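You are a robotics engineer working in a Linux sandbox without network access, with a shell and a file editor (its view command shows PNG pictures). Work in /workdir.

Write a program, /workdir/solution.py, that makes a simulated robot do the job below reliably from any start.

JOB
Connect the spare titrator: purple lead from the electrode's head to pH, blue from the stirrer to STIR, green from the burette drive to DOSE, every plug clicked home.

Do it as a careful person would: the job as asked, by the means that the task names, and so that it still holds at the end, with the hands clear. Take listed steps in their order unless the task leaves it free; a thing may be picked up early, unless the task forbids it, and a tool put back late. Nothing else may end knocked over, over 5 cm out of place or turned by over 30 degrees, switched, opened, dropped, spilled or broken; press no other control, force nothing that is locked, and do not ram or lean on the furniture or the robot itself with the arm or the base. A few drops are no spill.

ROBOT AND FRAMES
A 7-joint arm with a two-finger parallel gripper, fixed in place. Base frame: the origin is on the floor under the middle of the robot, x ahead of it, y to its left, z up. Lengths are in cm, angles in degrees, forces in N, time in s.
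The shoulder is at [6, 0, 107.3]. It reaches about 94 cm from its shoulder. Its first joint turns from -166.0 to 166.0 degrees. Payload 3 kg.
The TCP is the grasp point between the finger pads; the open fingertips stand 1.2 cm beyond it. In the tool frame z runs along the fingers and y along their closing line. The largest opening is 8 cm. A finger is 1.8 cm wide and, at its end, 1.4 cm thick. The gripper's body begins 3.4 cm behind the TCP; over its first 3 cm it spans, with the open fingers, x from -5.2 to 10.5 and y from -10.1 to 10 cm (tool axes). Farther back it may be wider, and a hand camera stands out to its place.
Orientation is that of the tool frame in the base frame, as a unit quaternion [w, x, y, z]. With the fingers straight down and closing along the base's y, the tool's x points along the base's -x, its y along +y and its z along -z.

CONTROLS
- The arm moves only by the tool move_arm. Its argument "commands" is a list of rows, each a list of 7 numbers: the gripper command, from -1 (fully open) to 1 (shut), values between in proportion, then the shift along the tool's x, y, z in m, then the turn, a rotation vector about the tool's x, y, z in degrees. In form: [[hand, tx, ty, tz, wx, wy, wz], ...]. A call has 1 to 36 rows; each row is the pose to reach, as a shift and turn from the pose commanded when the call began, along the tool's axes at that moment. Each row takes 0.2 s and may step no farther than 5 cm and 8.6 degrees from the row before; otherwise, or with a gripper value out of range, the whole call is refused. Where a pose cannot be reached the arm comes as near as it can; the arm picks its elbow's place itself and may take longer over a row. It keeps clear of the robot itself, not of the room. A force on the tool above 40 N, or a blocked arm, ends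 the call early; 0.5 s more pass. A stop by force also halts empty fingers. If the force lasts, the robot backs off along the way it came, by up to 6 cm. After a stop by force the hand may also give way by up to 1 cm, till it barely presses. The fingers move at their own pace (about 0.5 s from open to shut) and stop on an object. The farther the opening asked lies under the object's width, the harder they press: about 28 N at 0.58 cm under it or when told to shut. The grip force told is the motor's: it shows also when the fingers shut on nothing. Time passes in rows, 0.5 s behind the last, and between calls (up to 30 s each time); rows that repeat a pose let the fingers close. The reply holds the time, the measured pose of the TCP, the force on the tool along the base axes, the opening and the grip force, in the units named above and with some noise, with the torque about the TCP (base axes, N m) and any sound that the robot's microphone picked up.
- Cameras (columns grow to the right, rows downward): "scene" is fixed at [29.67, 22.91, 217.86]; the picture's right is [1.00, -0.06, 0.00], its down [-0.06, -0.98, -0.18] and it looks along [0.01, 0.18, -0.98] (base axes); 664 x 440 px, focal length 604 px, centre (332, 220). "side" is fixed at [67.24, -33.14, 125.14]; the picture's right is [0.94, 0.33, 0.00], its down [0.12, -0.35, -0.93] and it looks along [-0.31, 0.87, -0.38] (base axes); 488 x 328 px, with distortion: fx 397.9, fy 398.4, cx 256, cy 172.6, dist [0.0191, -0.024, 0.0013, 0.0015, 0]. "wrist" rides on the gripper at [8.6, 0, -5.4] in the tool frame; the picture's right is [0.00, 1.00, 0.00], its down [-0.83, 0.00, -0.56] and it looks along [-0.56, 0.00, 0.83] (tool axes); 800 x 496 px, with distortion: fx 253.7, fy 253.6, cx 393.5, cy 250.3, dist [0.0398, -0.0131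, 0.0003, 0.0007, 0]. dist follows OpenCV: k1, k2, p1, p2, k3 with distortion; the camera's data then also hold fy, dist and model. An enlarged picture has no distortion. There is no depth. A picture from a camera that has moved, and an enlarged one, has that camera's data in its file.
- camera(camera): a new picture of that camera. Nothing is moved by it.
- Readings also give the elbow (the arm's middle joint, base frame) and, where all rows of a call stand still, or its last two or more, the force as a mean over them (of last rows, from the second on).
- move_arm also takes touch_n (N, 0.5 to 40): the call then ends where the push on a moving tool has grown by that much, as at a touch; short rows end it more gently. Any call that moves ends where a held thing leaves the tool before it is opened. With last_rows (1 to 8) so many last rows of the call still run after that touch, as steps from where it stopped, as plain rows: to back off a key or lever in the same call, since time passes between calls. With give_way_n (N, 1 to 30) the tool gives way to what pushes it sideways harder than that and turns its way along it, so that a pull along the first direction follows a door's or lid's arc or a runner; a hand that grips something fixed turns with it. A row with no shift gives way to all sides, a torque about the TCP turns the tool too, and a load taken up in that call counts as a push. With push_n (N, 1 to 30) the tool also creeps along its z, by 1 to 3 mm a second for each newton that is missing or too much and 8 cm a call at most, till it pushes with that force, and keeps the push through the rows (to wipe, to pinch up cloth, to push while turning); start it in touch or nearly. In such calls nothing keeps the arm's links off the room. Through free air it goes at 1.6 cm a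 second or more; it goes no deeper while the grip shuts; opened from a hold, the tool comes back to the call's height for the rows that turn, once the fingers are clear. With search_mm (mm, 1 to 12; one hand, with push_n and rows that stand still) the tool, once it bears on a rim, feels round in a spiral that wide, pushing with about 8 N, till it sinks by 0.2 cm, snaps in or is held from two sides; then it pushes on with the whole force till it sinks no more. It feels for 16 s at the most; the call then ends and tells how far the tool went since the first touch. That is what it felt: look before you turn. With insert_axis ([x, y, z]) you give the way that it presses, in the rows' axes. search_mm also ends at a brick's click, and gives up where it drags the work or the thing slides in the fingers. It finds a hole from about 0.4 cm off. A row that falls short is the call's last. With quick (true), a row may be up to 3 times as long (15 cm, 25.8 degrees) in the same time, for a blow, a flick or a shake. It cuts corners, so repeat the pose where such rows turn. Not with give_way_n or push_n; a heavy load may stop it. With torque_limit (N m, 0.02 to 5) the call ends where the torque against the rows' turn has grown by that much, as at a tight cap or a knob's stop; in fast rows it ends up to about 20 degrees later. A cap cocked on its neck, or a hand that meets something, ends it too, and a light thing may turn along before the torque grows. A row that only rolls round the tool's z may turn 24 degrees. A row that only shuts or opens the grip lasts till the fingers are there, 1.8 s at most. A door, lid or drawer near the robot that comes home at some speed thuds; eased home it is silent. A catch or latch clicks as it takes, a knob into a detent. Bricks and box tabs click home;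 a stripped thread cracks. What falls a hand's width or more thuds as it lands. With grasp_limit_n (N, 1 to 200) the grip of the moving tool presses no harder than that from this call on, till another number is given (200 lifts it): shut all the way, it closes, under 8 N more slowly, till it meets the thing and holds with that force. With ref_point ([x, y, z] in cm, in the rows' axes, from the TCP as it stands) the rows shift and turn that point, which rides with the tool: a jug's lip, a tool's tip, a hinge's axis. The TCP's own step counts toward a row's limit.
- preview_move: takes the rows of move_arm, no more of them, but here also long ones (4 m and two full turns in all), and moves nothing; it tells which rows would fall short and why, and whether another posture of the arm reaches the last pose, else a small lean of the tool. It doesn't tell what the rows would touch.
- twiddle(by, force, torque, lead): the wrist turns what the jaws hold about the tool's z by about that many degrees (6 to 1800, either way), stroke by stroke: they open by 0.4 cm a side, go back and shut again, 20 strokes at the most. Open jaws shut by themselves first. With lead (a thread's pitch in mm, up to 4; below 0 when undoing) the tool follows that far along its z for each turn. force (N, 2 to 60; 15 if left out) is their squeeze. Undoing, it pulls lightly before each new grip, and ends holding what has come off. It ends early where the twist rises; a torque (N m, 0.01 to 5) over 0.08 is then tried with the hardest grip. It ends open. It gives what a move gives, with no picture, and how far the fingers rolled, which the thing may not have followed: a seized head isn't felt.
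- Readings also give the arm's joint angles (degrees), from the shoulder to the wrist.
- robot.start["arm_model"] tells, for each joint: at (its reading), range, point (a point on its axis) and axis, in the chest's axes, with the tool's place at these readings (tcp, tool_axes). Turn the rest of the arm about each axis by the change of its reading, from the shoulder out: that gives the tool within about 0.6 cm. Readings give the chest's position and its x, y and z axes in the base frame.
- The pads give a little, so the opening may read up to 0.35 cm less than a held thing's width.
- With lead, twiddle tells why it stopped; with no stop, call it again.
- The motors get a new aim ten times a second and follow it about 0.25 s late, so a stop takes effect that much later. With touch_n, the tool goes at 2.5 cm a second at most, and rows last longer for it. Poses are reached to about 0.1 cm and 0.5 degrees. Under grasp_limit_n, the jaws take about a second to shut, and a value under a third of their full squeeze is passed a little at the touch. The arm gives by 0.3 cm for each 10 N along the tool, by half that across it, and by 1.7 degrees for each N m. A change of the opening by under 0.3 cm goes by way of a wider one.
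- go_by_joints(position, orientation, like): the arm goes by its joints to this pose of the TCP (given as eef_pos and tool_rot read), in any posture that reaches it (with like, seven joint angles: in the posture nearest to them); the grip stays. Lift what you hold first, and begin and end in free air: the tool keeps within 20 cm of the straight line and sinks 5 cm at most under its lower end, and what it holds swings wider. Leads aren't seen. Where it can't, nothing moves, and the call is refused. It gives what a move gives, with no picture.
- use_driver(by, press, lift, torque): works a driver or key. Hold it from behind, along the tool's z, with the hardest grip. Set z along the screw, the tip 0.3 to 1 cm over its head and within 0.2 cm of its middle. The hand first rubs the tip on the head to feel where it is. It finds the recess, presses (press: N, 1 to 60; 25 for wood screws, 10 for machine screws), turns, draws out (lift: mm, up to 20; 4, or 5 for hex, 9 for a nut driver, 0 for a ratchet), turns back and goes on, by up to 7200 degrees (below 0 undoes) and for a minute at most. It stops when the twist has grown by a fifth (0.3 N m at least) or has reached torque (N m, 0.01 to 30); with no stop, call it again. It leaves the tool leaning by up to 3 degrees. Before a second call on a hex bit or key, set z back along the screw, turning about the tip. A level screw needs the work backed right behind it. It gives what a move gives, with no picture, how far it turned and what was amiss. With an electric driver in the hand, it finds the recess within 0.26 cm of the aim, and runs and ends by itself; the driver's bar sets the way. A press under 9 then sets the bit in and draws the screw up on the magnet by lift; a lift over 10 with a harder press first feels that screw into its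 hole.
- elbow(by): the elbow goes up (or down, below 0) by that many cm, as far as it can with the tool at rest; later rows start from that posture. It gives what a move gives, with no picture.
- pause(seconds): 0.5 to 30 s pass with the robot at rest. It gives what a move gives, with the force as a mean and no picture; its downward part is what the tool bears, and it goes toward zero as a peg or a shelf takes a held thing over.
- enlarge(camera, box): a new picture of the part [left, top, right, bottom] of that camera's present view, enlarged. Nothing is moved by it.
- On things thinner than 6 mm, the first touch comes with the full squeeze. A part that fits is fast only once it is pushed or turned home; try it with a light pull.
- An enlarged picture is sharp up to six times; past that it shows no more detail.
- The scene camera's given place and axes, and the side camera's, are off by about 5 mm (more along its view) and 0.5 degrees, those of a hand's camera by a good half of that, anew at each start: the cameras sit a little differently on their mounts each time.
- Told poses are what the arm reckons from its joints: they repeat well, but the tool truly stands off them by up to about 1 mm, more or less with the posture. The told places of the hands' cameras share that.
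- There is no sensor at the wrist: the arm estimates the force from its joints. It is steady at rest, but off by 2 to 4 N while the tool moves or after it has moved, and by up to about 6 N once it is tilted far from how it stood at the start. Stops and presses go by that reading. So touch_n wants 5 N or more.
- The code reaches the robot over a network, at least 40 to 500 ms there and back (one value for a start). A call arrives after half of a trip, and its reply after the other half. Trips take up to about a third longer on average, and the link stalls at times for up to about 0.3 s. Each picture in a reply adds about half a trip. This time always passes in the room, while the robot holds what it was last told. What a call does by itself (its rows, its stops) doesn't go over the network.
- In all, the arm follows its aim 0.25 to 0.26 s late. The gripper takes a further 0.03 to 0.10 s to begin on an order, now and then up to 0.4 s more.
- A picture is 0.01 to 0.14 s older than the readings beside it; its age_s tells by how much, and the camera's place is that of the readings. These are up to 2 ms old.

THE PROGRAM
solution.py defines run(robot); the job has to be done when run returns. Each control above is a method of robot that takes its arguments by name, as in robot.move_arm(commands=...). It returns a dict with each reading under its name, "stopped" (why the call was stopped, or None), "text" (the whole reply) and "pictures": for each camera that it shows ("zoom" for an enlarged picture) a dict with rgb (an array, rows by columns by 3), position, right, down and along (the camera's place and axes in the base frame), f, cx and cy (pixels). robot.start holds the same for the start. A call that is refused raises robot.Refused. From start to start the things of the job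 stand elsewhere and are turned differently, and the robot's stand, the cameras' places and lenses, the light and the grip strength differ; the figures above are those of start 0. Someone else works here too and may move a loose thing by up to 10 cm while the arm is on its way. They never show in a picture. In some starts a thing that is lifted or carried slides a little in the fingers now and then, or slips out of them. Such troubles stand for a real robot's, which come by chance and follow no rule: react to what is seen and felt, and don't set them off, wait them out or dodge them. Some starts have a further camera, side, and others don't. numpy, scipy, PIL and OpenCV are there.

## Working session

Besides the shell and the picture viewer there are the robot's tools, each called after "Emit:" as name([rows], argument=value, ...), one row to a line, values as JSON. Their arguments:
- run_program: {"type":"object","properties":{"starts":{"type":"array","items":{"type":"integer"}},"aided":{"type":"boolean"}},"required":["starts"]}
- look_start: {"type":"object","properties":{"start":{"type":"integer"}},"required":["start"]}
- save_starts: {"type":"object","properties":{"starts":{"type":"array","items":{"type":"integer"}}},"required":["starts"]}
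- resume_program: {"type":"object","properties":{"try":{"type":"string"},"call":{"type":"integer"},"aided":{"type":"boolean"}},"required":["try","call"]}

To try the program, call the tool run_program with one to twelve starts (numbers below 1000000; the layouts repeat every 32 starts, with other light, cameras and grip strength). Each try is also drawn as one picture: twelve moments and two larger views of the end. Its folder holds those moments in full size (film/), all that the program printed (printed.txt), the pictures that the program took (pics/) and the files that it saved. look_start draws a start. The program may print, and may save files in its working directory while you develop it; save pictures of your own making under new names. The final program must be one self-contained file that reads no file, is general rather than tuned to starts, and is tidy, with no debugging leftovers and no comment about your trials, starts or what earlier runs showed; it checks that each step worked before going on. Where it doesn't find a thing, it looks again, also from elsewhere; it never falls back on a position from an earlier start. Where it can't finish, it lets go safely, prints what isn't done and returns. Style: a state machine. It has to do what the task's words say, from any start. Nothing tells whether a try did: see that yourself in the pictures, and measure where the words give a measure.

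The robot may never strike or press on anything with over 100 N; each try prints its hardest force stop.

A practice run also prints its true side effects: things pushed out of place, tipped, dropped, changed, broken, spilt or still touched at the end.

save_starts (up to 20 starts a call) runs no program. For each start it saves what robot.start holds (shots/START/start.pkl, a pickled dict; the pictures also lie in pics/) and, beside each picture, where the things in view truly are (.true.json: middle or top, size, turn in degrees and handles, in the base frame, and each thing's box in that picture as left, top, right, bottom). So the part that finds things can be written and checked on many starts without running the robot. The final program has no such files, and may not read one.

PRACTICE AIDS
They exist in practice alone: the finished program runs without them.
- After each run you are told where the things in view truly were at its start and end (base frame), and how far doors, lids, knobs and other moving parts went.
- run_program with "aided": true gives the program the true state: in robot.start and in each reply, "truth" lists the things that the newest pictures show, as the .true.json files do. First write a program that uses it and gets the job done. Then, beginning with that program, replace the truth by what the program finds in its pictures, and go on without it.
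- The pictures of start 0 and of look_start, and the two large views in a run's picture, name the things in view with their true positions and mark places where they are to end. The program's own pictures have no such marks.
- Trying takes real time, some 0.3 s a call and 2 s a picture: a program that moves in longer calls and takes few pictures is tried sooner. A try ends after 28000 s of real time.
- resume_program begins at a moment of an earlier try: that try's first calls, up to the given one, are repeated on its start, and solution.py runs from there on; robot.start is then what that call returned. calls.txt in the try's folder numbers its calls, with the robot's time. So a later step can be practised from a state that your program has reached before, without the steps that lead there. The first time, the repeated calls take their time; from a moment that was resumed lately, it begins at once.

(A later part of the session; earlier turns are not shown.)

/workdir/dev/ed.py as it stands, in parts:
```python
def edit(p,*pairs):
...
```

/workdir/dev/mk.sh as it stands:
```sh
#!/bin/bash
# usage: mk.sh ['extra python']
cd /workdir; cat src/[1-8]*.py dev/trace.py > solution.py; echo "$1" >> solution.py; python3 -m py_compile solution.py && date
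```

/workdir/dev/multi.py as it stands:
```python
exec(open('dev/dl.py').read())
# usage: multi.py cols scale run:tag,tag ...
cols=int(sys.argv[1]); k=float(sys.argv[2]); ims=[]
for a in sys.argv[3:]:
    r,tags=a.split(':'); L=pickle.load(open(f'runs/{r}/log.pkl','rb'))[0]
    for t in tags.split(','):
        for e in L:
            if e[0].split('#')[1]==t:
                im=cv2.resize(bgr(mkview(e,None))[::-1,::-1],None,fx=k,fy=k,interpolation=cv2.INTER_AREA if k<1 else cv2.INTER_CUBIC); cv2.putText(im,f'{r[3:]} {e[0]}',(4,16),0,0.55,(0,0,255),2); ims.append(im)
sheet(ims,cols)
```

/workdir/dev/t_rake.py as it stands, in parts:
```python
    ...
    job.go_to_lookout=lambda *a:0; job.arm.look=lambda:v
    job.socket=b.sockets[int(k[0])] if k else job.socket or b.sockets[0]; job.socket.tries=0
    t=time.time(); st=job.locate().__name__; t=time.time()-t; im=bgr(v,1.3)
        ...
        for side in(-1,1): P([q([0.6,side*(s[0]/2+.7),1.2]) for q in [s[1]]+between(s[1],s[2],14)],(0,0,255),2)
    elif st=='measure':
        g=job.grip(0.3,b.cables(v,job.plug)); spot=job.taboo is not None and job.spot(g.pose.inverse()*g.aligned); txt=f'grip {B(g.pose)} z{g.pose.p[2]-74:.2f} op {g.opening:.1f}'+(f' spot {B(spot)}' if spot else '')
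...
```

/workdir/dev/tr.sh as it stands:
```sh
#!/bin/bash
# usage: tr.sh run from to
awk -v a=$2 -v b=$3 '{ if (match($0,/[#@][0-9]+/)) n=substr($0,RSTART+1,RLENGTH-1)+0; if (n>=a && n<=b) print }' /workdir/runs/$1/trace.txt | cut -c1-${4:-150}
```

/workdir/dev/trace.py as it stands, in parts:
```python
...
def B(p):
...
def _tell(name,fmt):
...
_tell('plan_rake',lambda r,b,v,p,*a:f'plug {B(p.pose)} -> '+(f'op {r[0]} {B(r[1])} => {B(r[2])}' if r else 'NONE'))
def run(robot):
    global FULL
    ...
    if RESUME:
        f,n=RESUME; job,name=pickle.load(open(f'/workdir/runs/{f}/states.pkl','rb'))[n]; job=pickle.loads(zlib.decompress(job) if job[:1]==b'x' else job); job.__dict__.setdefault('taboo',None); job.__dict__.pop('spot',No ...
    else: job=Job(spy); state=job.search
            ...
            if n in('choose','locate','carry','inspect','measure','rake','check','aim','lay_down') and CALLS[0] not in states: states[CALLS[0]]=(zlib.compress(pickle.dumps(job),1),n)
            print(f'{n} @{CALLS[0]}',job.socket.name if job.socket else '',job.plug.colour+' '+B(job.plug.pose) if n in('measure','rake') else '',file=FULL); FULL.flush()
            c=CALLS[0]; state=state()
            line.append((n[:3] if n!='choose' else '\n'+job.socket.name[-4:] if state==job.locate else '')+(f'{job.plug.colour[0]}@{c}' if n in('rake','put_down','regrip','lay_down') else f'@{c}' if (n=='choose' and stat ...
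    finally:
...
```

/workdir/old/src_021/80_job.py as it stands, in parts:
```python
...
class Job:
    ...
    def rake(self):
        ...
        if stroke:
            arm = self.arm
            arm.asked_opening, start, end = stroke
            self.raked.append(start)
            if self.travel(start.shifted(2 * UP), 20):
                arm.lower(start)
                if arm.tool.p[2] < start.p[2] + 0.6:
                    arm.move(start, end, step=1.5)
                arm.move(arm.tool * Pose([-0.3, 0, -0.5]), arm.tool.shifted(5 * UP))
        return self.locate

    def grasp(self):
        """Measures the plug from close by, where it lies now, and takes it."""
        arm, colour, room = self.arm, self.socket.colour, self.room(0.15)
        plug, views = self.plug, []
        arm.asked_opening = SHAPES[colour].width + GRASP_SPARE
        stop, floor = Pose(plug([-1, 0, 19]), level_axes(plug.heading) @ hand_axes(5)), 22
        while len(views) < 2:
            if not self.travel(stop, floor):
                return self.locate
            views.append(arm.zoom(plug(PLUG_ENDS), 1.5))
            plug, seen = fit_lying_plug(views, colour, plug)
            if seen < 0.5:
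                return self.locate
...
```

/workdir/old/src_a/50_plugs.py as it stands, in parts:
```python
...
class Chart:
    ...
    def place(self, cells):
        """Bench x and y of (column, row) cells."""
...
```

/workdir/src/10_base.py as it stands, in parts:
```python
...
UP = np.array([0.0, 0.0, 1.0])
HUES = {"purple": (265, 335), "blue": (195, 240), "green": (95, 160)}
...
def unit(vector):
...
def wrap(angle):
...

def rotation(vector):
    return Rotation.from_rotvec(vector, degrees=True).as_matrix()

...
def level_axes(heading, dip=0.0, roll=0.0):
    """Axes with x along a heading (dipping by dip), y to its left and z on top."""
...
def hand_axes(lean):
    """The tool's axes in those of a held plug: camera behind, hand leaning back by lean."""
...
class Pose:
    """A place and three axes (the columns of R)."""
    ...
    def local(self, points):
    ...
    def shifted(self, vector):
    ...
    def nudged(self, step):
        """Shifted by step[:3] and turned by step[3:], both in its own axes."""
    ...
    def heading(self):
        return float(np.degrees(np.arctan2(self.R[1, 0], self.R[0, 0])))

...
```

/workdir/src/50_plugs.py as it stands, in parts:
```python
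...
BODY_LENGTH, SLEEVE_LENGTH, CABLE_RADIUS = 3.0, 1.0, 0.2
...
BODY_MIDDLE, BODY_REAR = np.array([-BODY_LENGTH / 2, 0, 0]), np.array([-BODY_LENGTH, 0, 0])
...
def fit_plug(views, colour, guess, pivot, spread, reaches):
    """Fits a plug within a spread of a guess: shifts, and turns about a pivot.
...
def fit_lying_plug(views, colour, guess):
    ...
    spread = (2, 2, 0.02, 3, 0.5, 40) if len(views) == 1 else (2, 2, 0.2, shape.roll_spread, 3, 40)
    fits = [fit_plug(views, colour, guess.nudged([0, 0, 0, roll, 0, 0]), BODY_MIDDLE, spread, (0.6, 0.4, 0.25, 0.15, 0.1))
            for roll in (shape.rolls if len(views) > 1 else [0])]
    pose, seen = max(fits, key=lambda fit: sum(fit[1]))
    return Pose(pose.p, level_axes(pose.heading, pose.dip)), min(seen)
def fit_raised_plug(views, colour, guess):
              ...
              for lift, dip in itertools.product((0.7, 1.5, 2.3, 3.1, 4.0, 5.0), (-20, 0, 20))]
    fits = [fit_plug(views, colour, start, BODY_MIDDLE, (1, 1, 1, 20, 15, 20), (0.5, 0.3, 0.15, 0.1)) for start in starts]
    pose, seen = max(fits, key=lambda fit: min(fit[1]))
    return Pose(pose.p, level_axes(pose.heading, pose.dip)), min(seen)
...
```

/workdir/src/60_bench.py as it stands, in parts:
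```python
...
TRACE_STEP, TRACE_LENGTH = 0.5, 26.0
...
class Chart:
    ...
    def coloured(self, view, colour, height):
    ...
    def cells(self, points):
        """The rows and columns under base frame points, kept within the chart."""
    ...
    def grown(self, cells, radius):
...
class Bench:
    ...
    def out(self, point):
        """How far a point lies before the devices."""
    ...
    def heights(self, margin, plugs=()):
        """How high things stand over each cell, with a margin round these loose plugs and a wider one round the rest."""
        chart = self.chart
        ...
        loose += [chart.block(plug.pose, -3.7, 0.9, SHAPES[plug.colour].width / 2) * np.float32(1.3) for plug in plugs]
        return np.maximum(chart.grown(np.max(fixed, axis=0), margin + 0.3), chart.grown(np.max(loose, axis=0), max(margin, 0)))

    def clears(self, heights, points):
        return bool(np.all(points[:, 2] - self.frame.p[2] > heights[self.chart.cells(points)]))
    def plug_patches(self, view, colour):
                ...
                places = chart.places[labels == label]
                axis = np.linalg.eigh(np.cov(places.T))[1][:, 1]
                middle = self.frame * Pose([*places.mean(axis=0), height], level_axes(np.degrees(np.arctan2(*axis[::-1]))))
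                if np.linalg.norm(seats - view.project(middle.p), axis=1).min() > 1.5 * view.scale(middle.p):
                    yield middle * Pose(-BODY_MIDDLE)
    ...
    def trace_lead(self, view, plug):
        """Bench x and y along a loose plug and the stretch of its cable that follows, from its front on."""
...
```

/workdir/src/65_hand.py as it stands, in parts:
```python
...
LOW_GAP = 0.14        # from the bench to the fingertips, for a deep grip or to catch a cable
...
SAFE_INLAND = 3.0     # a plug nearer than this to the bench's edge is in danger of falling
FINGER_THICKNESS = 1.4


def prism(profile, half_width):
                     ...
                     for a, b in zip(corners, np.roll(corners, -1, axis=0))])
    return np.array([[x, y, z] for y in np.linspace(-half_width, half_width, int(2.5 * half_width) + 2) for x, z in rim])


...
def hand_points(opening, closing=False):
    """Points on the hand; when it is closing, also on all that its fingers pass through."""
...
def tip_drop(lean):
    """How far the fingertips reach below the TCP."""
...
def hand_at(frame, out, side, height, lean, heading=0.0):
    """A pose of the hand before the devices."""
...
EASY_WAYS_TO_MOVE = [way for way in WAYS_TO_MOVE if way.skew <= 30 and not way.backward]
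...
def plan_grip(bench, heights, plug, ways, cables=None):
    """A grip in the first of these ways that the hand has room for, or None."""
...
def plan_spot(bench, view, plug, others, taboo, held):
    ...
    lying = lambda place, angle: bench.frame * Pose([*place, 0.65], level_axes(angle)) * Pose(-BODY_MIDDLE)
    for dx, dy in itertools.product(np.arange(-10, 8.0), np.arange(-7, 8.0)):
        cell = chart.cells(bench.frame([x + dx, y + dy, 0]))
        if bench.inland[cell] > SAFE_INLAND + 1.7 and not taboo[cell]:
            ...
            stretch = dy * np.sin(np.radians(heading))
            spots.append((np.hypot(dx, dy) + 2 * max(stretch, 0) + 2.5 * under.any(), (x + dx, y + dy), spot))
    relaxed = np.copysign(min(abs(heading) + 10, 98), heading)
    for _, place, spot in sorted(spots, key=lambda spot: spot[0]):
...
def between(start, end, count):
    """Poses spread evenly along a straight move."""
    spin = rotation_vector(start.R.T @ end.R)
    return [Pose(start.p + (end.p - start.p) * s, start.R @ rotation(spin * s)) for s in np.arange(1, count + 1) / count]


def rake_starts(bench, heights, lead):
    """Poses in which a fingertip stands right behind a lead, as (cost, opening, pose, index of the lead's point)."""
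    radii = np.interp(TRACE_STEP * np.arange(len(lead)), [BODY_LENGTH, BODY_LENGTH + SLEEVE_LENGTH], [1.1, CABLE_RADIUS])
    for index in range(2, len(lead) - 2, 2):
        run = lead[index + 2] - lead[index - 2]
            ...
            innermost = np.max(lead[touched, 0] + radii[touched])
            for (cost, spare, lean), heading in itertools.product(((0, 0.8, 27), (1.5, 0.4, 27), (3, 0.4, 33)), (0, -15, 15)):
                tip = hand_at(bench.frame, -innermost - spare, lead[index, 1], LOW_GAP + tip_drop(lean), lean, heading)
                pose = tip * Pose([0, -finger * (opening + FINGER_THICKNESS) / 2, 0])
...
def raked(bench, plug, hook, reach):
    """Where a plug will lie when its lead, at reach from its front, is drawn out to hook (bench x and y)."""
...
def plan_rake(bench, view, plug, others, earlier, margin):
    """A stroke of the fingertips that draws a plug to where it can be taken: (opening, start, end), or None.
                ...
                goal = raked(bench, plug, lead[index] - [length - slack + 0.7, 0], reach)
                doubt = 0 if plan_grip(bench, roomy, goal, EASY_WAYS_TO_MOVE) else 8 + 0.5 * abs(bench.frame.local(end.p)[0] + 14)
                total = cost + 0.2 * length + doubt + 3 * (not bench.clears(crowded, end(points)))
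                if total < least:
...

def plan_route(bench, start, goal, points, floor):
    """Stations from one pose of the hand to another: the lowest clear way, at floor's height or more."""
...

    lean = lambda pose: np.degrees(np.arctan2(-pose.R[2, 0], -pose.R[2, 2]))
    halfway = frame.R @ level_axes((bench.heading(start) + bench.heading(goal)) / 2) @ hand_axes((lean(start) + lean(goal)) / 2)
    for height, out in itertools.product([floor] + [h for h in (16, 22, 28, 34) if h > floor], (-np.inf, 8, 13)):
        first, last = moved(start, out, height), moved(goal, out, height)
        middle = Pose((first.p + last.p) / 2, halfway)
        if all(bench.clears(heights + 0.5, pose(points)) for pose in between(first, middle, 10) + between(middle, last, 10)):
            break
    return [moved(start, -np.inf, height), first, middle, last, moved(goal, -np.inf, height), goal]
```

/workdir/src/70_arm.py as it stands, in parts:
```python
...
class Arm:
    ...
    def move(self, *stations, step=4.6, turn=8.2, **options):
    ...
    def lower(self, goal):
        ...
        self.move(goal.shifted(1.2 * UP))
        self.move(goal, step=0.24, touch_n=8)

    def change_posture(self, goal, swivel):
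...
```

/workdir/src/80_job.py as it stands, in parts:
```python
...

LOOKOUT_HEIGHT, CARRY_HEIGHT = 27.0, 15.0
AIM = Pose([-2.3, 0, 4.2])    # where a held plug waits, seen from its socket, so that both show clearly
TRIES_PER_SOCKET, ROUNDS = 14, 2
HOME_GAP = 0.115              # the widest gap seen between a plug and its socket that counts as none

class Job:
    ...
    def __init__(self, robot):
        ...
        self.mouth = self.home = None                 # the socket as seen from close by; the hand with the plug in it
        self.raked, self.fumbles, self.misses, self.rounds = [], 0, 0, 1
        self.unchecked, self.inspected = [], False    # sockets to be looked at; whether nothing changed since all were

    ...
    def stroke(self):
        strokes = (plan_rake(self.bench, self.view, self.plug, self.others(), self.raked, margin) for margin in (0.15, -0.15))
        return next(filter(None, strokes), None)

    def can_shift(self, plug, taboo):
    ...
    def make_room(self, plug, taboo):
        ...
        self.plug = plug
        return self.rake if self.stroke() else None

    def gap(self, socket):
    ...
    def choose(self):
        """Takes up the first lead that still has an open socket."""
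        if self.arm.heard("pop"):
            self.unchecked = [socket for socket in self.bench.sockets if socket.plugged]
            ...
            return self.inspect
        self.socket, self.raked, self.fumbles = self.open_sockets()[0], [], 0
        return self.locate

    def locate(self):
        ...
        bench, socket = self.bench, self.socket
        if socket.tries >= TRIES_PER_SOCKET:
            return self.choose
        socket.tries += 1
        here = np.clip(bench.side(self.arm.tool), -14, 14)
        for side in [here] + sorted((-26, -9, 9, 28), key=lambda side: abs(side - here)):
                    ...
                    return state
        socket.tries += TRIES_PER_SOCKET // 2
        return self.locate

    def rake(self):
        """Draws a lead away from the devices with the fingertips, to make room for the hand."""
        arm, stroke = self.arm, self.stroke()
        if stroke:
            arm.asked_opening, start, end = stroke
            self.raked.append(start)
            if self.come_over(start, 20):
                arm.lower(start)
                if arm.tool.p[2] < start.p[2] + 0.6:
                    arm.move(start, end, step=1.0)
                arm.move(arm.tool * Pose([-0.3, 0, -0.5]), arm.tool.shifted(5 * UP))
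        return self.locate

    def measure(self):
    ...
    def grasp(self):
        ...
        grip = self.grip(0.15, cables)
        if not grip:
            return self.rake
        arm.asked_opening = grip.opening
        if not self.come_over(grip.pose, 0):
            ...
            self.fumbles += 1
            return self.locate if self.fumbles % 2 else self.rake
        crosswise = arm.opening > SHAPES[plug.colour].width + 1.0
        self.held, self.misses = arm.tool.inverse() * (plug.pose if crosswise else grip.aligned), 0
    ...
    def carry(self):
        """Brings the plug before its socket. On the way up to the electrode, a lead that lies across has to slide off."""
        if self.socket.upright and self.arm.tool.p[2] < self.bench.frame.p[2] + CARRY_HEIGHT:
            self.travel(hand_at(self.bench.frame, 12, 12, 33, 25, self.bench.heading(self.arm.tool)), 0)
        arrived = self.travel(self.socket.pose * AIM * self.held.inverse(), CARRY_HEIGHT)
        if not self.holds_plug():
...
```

```bash
cd /workdir; python3 dev/multi.py 2 0.8 027_start35:17,58,80,90,100,107; dev/tr.sh 027_start35 41 80 130 | cut -c1-75
```

```text
choose @41 pH 
locate @41 the electrode's head 
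   #42 t64 move 2 u-3.99 v10.09 z26.94 h-0 F [2, 0, 0] w 2.77 [28, 15, 20, 
     plan_spot purple u18.60 v8.68 z0.64 h111 -> u18.54 v9.46 z0.65 h63
measure @43 the electrode's head purple u18.60 v8.68 z0.64 h111
   #44 t68 move 9 u17.19 v8.15 z19.68 h63 F [1, -2, 1] w 4.57 [36, 31, 31, 
     fit_lying_plug u18.62 v8.63 z0.65 h112 dip -0.0 seen 0.90
grasp @45 the electrode's head 
   #46 t70 move 4 u17.03 v9.00 z4.31 h64 F [0, 0, 0] w 4.57 [27, 49, 34, 11
     fit_lying_plug u18.58 v8.66 z0.78 h112 dip -0.9 seen 0.58
   #48 t72 move 1 u17.03 v8.08 z2.93 h64 F [-1, 0, 0] w 4.57 [28, 52, 34, 1
   #49 t73 move 5 u17.00 v7.95 z1.81 h64 F [0, -1, 1] w 4.57 [29, 53, 33, 1
   #50 t75 move 2 u17.03 v8.03 z1.90 h64 F [1, -2, 3] w 1.21 [29, 53, 33, 1
lay_down @50 the electrode's head 
   #51 t76 move 2 u17.03 v7.98 z3.65 h64 F [0, -1, -2] w 1.21 [28, 51, 34, 
   #52 t78 move 5 u16.41 v10.51 z3.83 h63 F [0, 0, -1] w 1.21 [26, 48, 34, 
   #53 t79 move 1 u16.51 v10.55 z3.08 h63 F [0, 0, -1] w 1.21 [28, 49, 33, 
   #54 t81 move 6 u16.53 v10.51 z1.90 h63 F [1, 0, 2] w 1.21 [28, 50, 32, 1
   #55 t82 move 2 u16.52 v10.52 z1.89 h63 F [1, 0, 0] w 2.81 [28, 50, 32, 1
   #56 t84 move 4 u16.49 v10.46 z6.87 h63 F [2, 0, -1] w 2.81 [24, 44, 37, 
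locate @56 the electrode's head 
   #57 t88 move 14 u14.04 v9.96 z26.93 h0 F [-1, 0, 1] w 2.81 [34, 22, 32, 
measure @58 the electrode's head purple u19.26 v10.28 z0.65 h101
   #59 t92 move 11 u17.77 v9.97 z19.72 h77 F [0, -2, 0] w 2.81 [27, 33, 42,
     fit_lying_plug u19.28 v10.23 z0.65 h101 dip -0.0 seen 0.98
grasp @60 the electrode's head 
   #61 t94 move 4 u17.03 v10.76 z4.31 h77 F [1, 0, 0] w 2.81 [20, 52, 42, 1
     fit_lying_plug u19.28 v10.24 z0.65 h101 dip -0.1 seen 0.61
   #63 t95 move 1 u17.06 v9.81 z2.97 h77 F [0, 0, -1] w 2.81 [20, 55, 41, 1
   #64 t97 move 5 u17.00 v9.77 z1.72 h77 F [0, 0, 0] w 2.81 [22, 56, 39, 10
   #65 t98 move 2 u16.99 v9.77 z1.75 h77 F [0, 0, 1] w 1.26 [22, 56, 40, 10
carry @65 the electrode's head 
   #66 t101 move 8 u12.06 v11.98 z32.92 h77 F [0, -1, -2] w 1.24 [-15, 27, 
   #67 t105 move 18 u22.61 v-0.23 z23.88 h180 F [0, -1, -1] w 1.22 [35, 38,
aim @67 the electrode's head 
     fit_held_plug [0.06, -0.03, 0.09] [0.0, 2.1, -0.0]
     refit_socket [0.07, -0.13, 0.15] [0.0, 0.0, 0.0]
   #70 t108 move 4 u22.60 v-4.49 z22.98 h179 F [0, 0, 0] w 1.24 [37, 46, 37
insert @70 the electrode's head 
   #71 t110 move 4 u22.58 v-4.49 z22.30 h179 F [0, -1, 3] w 1.24 [37, 46, 3
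   #72 t113 move 13 u22.57 v-4.48 z21.52 h179 F [-1, -2, 15] w 1.24 [37, 47
   #73 t114 move 1 u22.57 v-4.49 z21.53 h179 F [1, -1, 3] w 1.24 [37, 47, 3
release @73 the electrode's head 
   #74 t115 move 2 u22.55 v-4.49 z21.42 h179 F [1, -1, 0] w 2.84 [37, 47, 3
   #75 t116 move 2 u22.60 v0.99 z21.90 h179 F [1, -1, -1] w 2.84 [34, 39, 3
choose @75 the electrode's head 
check @75 the electrode's head 
   #76 t122 move 23 u22.48 v9.21 z26.73 h15 F [0, -1, -1] w 2.84 [33, 40, 5
   #77 t123 move 2 u22.40 v10.04 z26.94 h0 F [1, -1, -1] w 2.84 [28, 34, 51
     refit_socket [0.01, -0.05, 0.0] [0.0, 0.0, 0.0]
     fit_seated_plug purple [0.0, 0.0, -0.0] [5.0, -0.2, 0.8]
choose @78 the electrode's head 
locate @78 the stirrer 
   #79 t125 move 2 u14.18 v9.95 z27.09 h0 F [0, 0, 0] w 2.84 [18, 28, 52, 1
```

View /workdir/view/a.png

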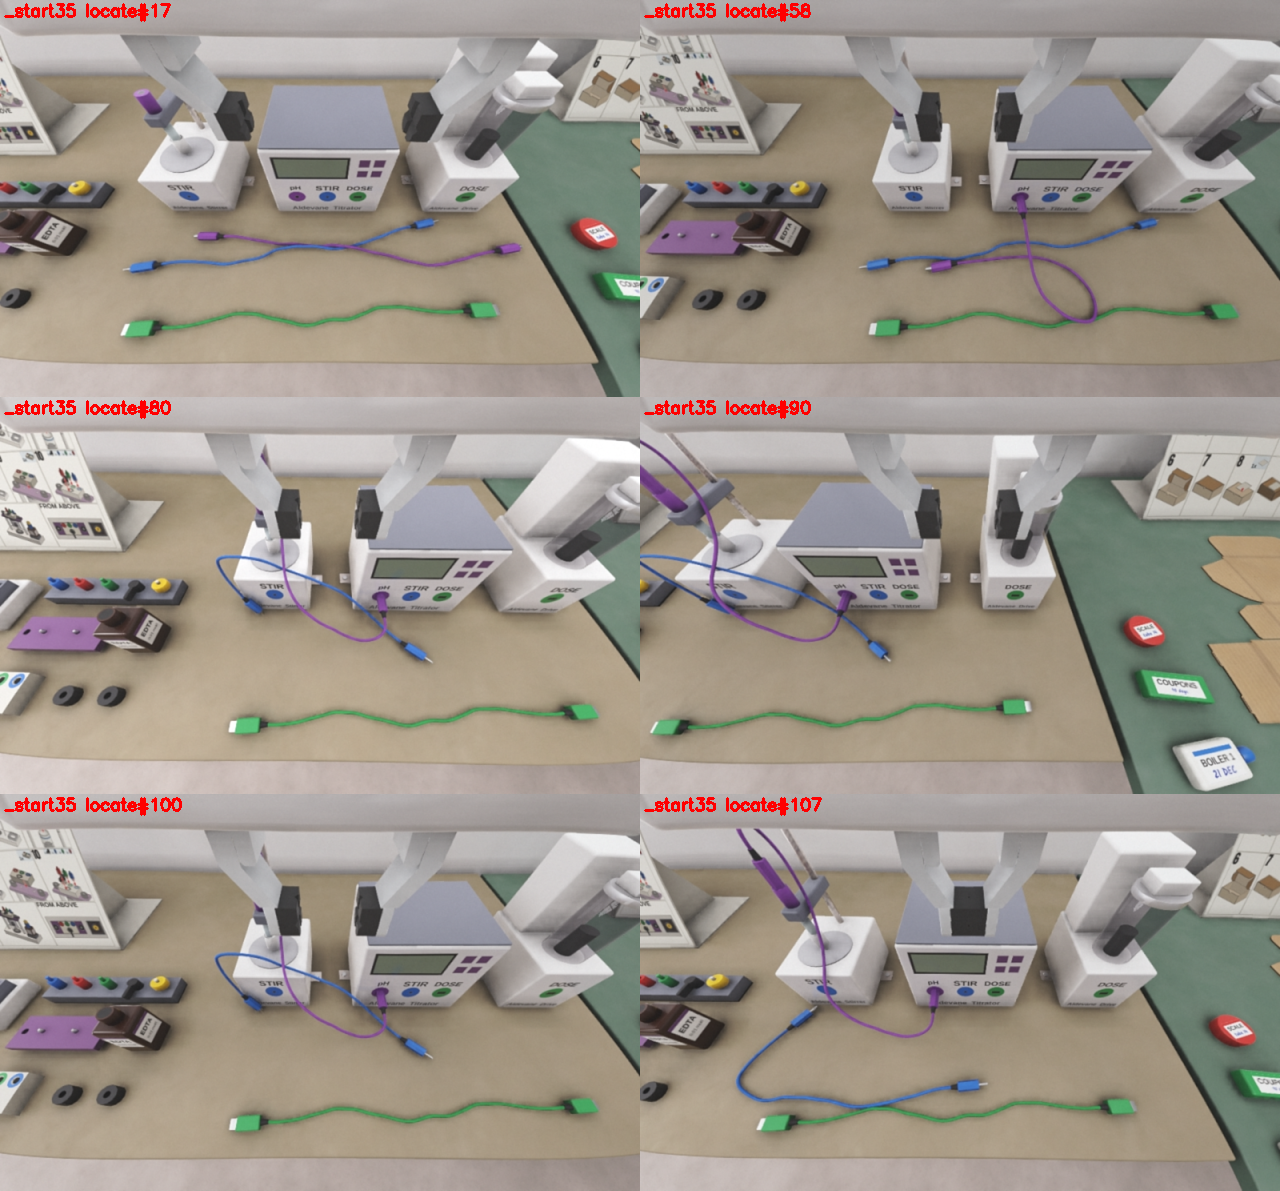

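```bash
cd /workdir; cp -r src old/src_028; grep -l "NONE" runs/02[5-8]*/trace.txt | while read f; do echo $f $(grep -c "plan_rake.*NONE" $f); done; cat dev/ed.py; awk 'length>120{print FILENAME": "FNR": "length}' src/*.py
```

```text
runs/026_start10/trace.txt 0
runs/026_start13/trace.txt 0
runs/026_start23/trace.txt 0
runs/026_start30/trace.txt 0
runs/027_start32/trace.txt 2
runs/027_start35/trace.txt 2
runs/027_start43/trace.txt 0
runs/027_start46/trace.txt 0
runs/028_start52/trace.txt 50
runs/028_start54/trace.txt 0
runs/028_start57/trace.txt 2
def edit(p,*pairs):
    s=open(p).read()
    for a,b in pairs:
        assert s.count(a)==1,(p,a,s.count(a)); s=s.replace(a,b)
    open(p,'w').write(s)
def cut(p,a,b,new):
    s=open(p).read(); i=s.index(a); j=s.index(b,i) if b else len(s); open(p,'w').write(s[:i]+new+s[j:])
src/50_plugs.py: 97: 122
src/50_plugs.py: 109: 122
src/60_bench.py: 148: 121
src/60_bench.py: 155: 127
src/60_bench.py: 170: 123
src/65_hand.py: 17: 121
src/65_hand.py: 129: 121
src/65_hand.py: 134: 121
src/65_hand.py: 143: 126
src/65_hand.py: 185: 130
src/65_hand.py: 201: 128
src/65_hand.py: 205: 125
src/80_job.py: 93: 126
src/80_job.py: 275: 122
```

```bash
cd /workdir; cat > /tmp/e1.py <<'EOF'
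exec(open('dev/ed.py').read())
edit('src/70_arm.py',
("""        self.move(goal, step=0.24, touch_n=8)
""","""        self.move(*(goal.shifted(height * UP) for height in (0.9, 0.6, 0.36, 0.2, 0.1, 0.04, 0)), touch_n=8)
"""))
edit('src/50_plugs.py',
("""    fits = [fit_plug(views, colour, guess.nudged([0, 0, 0, roll, 0, 0]), BODY_MIDDLE, spread, (0.6, 0.4, 0.25, 0.15, 0.1))
            for roll in (shape.rolls if len(views) > 1 else [0])]
""","""    starts = [guess.nudged([0, 0, 0, roll, 0, 0]) for roll in (shape.rolls if len(views) > 1 else [0])]
    fits = [fit_plug(views, colour, start, BODY_MIDDLE, spread, (0.6, 0.4, 0.25, 0.15, 0.1)) for start in starts]
"""),
("""    fits = [fit_plug(views, colour, start, BODY_MIDDLE, (1, 1, 1, 20, 15, 20), (0.5, 0.3, 0.15, 0.1)) for start in starts]
""","""    spread = (1, 1, 1, 20, 15, 20)
    fits = [fit_plug(views, colour, start, BODY_MIDDLE, spread, (0.5, 0.3, 0.15, 0.1)) for start in starts]
"""))
edit('src/60_bench.py',
('''"""How high things stand over each cell, with a margin round these loose plugs and a wider one round the rest."""''',
 '''"""How high things stand over each cell, with a margin round these loose plugs and more round the rest."""'''),
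("""        return np.maximum(chart.grown(np.max(fixed, axis=0), margin + 0.3), chart.grown(np.max(loose, axis=0), max(margin, 0)))
""","""        return np.maximum(chart.grown(np.max(fixed, axis=0), margin + 0.3),
                          chart.grown(np.max(loose, axis=0), max(margin, 0)))
"""),
("""                axis = np.linalg.eigh(np.cov(places.T))[1][:, 1]
                middle = self.frame * Pose([*places.mean(axis=0), height], level_axes(np.degrees(np.arctan2(*axis[::-1]))))
""","""                axis = np.linalg.eigh(np.cov(places.T))[1][:, 1]
                middle = self.frame * Pose([*places.mean(axis=0), height], level_axes(heading_of(axis)))
"""))
edit('src/10_base.py',
("""def rotation(vector):""",'''def heading_of(vector):
    return float(np.degrees(np.arctan2(vector[1], vector[0])))


def rotation(vector):'''),
("return float(np.degrees(np.arctan2(self.R[1, 0], self.R[0, 0])))","return heading_of(self.R[:, 0])"))
edit('src/65_hand.py',
("""    return np.array([[x, y, z] for y in np.linspace(-half_width, half_width, int(2.5 * half_width) + 2) for x, z in rim])
""","""    across = np.linspace(-half_width, half_width, int(2.5 * half_width) + 2)
    return np.array([[x, y, z] for y in across for x, z in rim])
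"""),
("""    return [Pose(start.p + (end.p - start.p) * s, start.R @ rotation(spin * s)) for s in np.arange(1, count + 1) / count]
""","""    shares = np.arange(1, count + 1) / count
    return [Pose(start.p + (end.p - start.p) * share, start.R @ rotation(spin * share)) for share in shares]
"""),
("""    radii = np.interp(TRACE_STEP * np.arange(len(lead)), [BODY_LENGTH, BODY_LENGTH + SLEEVE_LENGTH], [1.1, CABLE_RADIUS])
""","""    radii = np.interp(TRACE_STEP * np.arange(len(lead)) - BODY_LENGTH, [0, SLEEVE_LENGTH], [1.1, CABLE_RADIUS])
"""),
("""            for (cost, spare, lean), heading in itertools.product(((0, 0.8, 27), (1.5, 0.4, 27), (3, 0.4, 33)), (0, -15, 15)):
""","""            for (cost, spare, lean), heading in itertools.product(RAKE_STANCES, (0, -15, 15)):
"""),
("""def rake_starts(""","""# How a raking finger may be set down: its cost, the room it leaves to the cable, and the hand's lean.
RAKE_STANCES = ((0, 0.8, 27), (1.5, 0.4, 27), (3, 0.4, 33))


def rake_starts("""),
("""                doubt = 0 if plan_grip(bench, roomy, goal, EASY_WAYS_TO_MOVE) else 8 + 0.5 * abs(bench.frame.local(end.p)[0] + 14)
""","""                doubt = 0 if plan_grip(bench, roomy, goal, EASY_WAYS_TO_MOVE) else 8 + 0.5 * abs(bench.out(end.p) - 14)
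"""),
("""    lean = lambda pose: np.degrees(np.arctan2(-pose.R[2, 0], -pose.R[2, 2]))
    halfway = frame.R @ level_axes((bench.heading(start) + bench.heading(goal)) / 2) @ hand_axes((lean(start) + lean(goal)) / 2)
""","""    heading = np.mean([bench.heading(pose) for pose in (start, goal)])
    lean = np.mean([np.degrees(np.arctan2(-pose.R[2, 0], -pose.R[2, 2])) for pose in (start, goal)])
    halfway = frame.R @ level_axes(heading) @ hand_axes(lean)
"""),
("""        if all(bench.clears(heights + 0.5, pose(points)) for pose in between(first, middle, 10) + between(middle, last, 10)):
""","""        path = between(first, middle, 10) + between(middle, last, 10)
        if all(bench.clears(heights + 0.5, pose(points)) for pose in path):
"""),
("""    for dx, dy in itertools.product(np.arange(-10, 8.0), np.arange(-7, 8.0)):
""","""    for dx, dy in itertools.product(np.arange(-10, 8.0), np.arange(-10, 11.0)):
"""),
("""            spots.append((np.hypot(dx, dy) + 2 * max(stretch, 0) + 2.5 * under.any(), (x + dx, y + dy), spot))
""","""            crowding = sum(max(6 - np.linalg.norm(other.middle - spot(BODY_MIDDLE)), 0) for other in others)
            cost = np.hypot(dx, dy) + 2 * max(stretch, 0) + 2.5 * under.any() + 2 * crowding
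            spots.append((cost, (x + dx, y + dy), spot))
"""),
("""def plan_route(""",'''def plan_tow(bench, view, plug, others):
    """The poses of the hand between which a plug is towed backward by its cable, or None."""
    chart, heights, points = bench.chart, bench.heights(0.3, others), hand_points(TOW_OPENING, closing=True)
    lead = bench.trace_lead(view, plug)
    foreign = np.any([chart.coloured(view, colour, CABLE_RADIUS) for colour in HUES if colour != plug.colour], axis=0)
    for skew, index in itertools.product((0, 25), range(11, len(lead) - 2)):
        heading = heading_of(lead[index - 2] - lead[index + 2])
        heading = wrap(heading + 180) if abs(heading) > 110 else heading
        stand = lambda place: hand_at(bench.frame, -place[0], place[1], LOW_GAP + tip_drop(10), 10,
                                      heading - np.copysign(skew, heading))
        goal = lead[index] + TOW_LENGTH * unit(lead[index] - lead[0])
        start, end = stand(lead[index]), stand([np.clip(goal[0], 6 - bench.depth, -12), goal[1]])
        under = start([[x, y, 1.2] for x in (-0.6, 0, 0.6) for y in np.linspace(-2.2, 2.2, 31)])
        if not foreign[chart.cells(under)].any() and all(bench.clears(heights, pose(points)) for pose in (start, end)):
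            return start, end
    return None


def plan_route('''),
("""FINGER_THICKNESS = 1.4
""","""FINGER_THICKNESS = 1.4
TOW_OPENING, TOW_LENGTH = 1.6, 7.0
"""))
edit('src/80_job.py',
("TRIES_PER_SOCKET, ROUNDS = 14, 2\n","TRIES_PER_TURN, ROUNDS = 8, 2  # the two sockets of a lead get two turns each in a round\nTRIES_PER_SOCKET = 2 * TRIES_PER_TURN\n"),
("""        strokes = (plan_rake(self.bench, self.view, self.plug, self.others(), self.raked, margin) for margin in (0.15, -0.15))
        return next(filter(None, strokes), None)
""",'''        plan = lambda margin: plan_rake(self.bench, self.view, self.plug, self.others(), self.raked, margin)
        return plan(0.15) or plan(-0.15)

    def haul(self):
        return plan_tow(self.bench, self.view, self.plug, self.others())

    def draw_out(self):
        """The state that moves the plug in hand by way of its cable, or None."""
        return self.rake if self.stroke() else self.tow if self.haul() else None
'''),
("""        return self.rake if self.stroke() else None
""","""        return self.draw_out()
"""),
('''        """Takes up the first lead that still has an open socket."""
''','''        """Takes up the first lead that still has an open socket; where one end is stuck, the other gets a turn."""
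'''),
("""        self.socket, self.raked, self.fumbles = self.open_sockets()[0], [], 0
        return self.locate
""","""        turn = lambda socket: socket.tries // TRIES_PER_TURN
        self.socket = min(self.open_sockets(), key=lambda socket: (list(HUES).index(socket.colour), turn(socket)))
        self.last_try, self.raked, self.fumbles = (turn(self.socket) + 1) * TRIES_PER_TURN, [], 0
        return self.locate
"""),
("""        if socket.tries >= TRIES_PER_SOCKET:
            return self.choose
        socket.tries += 1
""","""        if socket.tries >= self.last_try:
            return self.choose
        socket.tries += 1
"""),
("""        socket.tries += TRIES_PER_SOCKET // 2
        return self.locate
""","""        socket.tries = self.last_try
        return self.choose
"""),
("""        self.raked, self.fumbles, self.misses, self.rounds = [], 0, 0, 1
""","""        self.raked, self.last_try, self.fumbles, self.misses, self.rounds = [], 0, 0, 0, 1
"""),
("""        arm, stroke = self.arm, self.stroke()
        if stroke:
            arm.asked_opening, start, end = stroke
            self.raked.append(start)
            if self.come_over(start, 20):
                arm.lower(start)
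                if arm.tool.p[2] < start.p[2] + 0.6:
                    arm.move(start, end, step=1.0)
                arm.move(arm.tool * Pose([-0.3, 0, -0.5]), arm.tool.shifted(5 * UP))
        return self.locate
""",'''        arm = self.arm
        arm.asked_opening, start, end = self.stroke()
        self.raked.append(start)
        if self.come_over(start, 20):
            arm.lower(start)
            if arm.tool.p[2] < start.p[2] + 0.6:
                arm.move(start, end, step=1.0)
            arm.move(arm.tool * Pose([-0.3, 0, -0.5]), arm.tool.shifted(5 * UP))
        return self.locate

    def tow(self):
        """Pinches a plug's cable and draws the plug out from where the fingers can't get at it."""
        arm, (start, end) = self.arm, self.haul()
        arm.asked_opening = TOW_OPENING
        if self.come_over(start, 0):
            arm.lower(start)
            arm.set_opening(0.0)
            arm.move(start.shifted(UP), end.shifted(UP), end.shifted(0.3 * UP), step=1.0)
            arm.set_opening(TOW_OPENING)
            arm.move(arm.tool.shifted(5 * UP))
        return self.locate
'''),
("""        if not grip:
            return self.rake
""","""        if not grip:
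            return self.draw_out() or self.locate
"""),
("""            return self.locate if self.fumbles % 2 else self.rake
""","""            return (self.fumbles % 2 == 0 and self.draw_out()) or self.locate
"""),
('''        """Brings the plug before its socket. On the way up to the electrode, a lead that lies across has to slide off."""
        if self.socket.upright and self.arm.tool.p[2] < self.bench.frame.p[2] + CARRY_HEIGHT:
            self.travel(hand_at(self.bench.frame, 12, 12, 33, 25, self.bench.heading(self.arm.tool)), 0)
''','''        """Brings the plug before its socket; one for the electrode goes high first, so that other leads slide off."""
        arm, bench = self.arm, self.bench
        if self.socket.upright and arm.tool.p[2] < bench.frame.p[2] + CARRY_HEIGHT:
            side = bench.side(self.socket.pose) / 2
            self.travel(hand_at(bench.frame, 12, side, HOIST_HEIGHT, self.socket.lean, bench.heading(arm.tool)), 0)
'''),
("LOOKOUT_HEIGHT, CARRY_HEIGHT = 27.0, 15.0","LOOKOUT_HEIGHT, CARRY_HEIGHT, HOIST_HEIGHT = 27.0, 15.0, 33.0"))
EOF
python3 /tmp/e1.py; awk 'length>120{print FILENAME": "FNR": "length}' src/*.py
sed -i "s/job.__dict__.setdefault('taboo',None);/job.__dict__.setdefault('taboo',None); job.__dict__.setdefault('last_try',16);/; s/if n in('measure','rake') else/if n in('measure','rake','tow') else/; s/if n in('rake','put_down','regrip','lay_down') else/if n in('rake','tow','put_down','regrip','lay_down') else/" dev/trace.py
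python3 - <<'EOF'
s=open('/workdir/dev/trace.py').read()
s=s.replace("def run(robot):","_tell('plan_tow',lambda r,b,v,p,*a:f'plug {B(p.pose)} -> '+(f'{B(r[0])} => {B(r[1])}' if r else 'NONE'))\ndef run(robot):")
open('/workdir/dev/trace.py','w').write(s)
s=open('/workdir/dev/t_rake.py').read()
s=s.replace("job.socket.tries=0","job.socket.tries=0; job.last_try=8").replace("    elif st=='measure':","    elif st=='tow':\n        s=job.haul(); txt=f'{B(s[0])} => {B(s[1])}'\n        for side in(-1,1): P([q([0,side*1.5,1.2]) for q in [s[0]]+between(s[0],s[1],14)],(0,0,255),2)\n    elif st=='measure':")
open('/workdir/dev/t_rake.py','w').write(s)
EOF
python3 dev/t_rake.py 028_start52:32:0 028_start52:58:0 028_start52:62:0 028_start52:66:0 027_start35:90:2 028_start52:124:4
```

```text
028_start52:32:0 measure purple u-29.1 v6.6 h-91 grip u-27.8 v6.6 h74 z1.54 op 2.4 spot u-30.1 v11.1 h-73 0.9s
028_start52:58:0 tow green u-26.0 v15.8 h-80 u-3.2 v17.5 h-90 => u3.8 v15.5 h-90 1.2s
028_start52:62:0 tow green u-26.0 v15.8 h-80 u-2.7 v17.5 h-89 => u4.3 v15.5 h-89 0.9s
028_start52:66:0 choose None None  1.5s
027_start35:90:2 choose blue u29.6 v-0.5 h-109  5.7s
028_start52:124:4 tow green u-26.1 v15.8 h-80 u-10.2 v16.8 h-80 => u-3.2 v15.5 h-80 0.8s
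```

View /workdir/view/a.png

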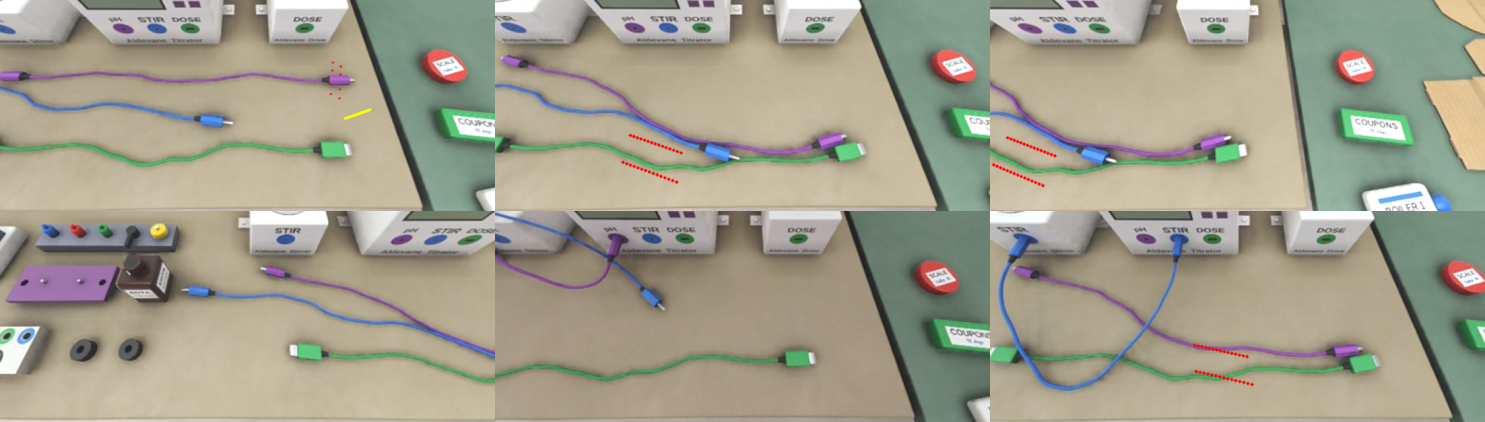

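```bash
cd /workdir; dev/mk.sh "RESUME=('028_start52',56)"
```

```text
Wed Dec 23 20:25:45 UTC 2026
```

Emit:
resume_program(try="028_start52", call=56)

```text
start 52: the program ran to its end; ended at 330 s after 166 calls; force stops 0; side effects: none; picture: runs/029_start52/film.png
truly, at the start (base frame, cm): green lead middle [31.7, 30.1, 74.3]; green plug middle [17.1, 47.2, 74.6], turned 40.0 degrees; green plug middle [45.9, 12.8, 74.6], turned -140.0 degrees; blue lead middle [25.9, 46.2, 74.3]; blue plug middle [11.8, 64.0, 74.7], turned 38.0 degrees; blue plug middle [39.7, 28.2, 74.7], turned -142.0 degrees; purple lead middle [39.9, 37.0, 74.3]; purple plug middle [22.8, 54.5, 74.7], turned 44.0 degrees; purple plug middle [56.7, 19.2, 74.7], turned -136.0 degrees
truly, at the end (base frame, cm): green lead middle [41.3, 27.4, 76.4]; green plug middle [44.4, 38.7, 79.0], turned -45.0 degrees; green plug middle [56.7, 26.3, 79.0], turned -45.0 degrees; blue lead middle [28.2, 41.5, 76.5]; blue plug middle [25.1, 58.3, 79.0], turned -45.0 degrees; blue plug middle [41.0, 42.4, 79.0], turned -45.0 degrees; purple lead middle [30.3, 55.3, 85.9]; purple plug middle [29.9, 63.2, 94.5], turned -52.0 degrees; purple plug middle [37.3, 45.8, 79.0], turned -45.0 degrees; green case middle [63.9, 3.1, 74.8], turned -51.0 degrees; tin middle [69.9, 9.1, 74.8], turned -30.0 degrees
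truly, parts that move: mailer left inner wall turns from 90 (shut) to 0 (open) degrees: 0 at the start, 0 to 0 on the way, 0 at the end; mailer left wall top turns from 90 (shut) to 0 (open) degrees: 0 at the start, 0 to 0 on the way, 0 at the end; mailer left outer wall turns from 90 (shut) to 0 (open) degrees: 0 at the start, 0 to 0 on the way, 0 at the end; mailer left front ear turns from 90 (shut) to 0 (open) degrees: -0 at the start, -0 to -0 on the way, -0 at the end; mailer left back ear turns from 90 (shut) to 0 (open) degrees: 0 at the start, 0 to 0 on the way, 0 at the end
loc towg@58 OK | head@85 mvp@94 OK | rrer@122 rakb@124 OK | STIR@149 OK | rive@169 OK | DOSE@189 OK END cpu 20 MB 264 plugged [1, 1, 1, 1, 1, 1]
```

```bash
cd /workdir; dev/mk.sh
```

```text
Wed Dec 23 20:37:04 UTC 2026
```

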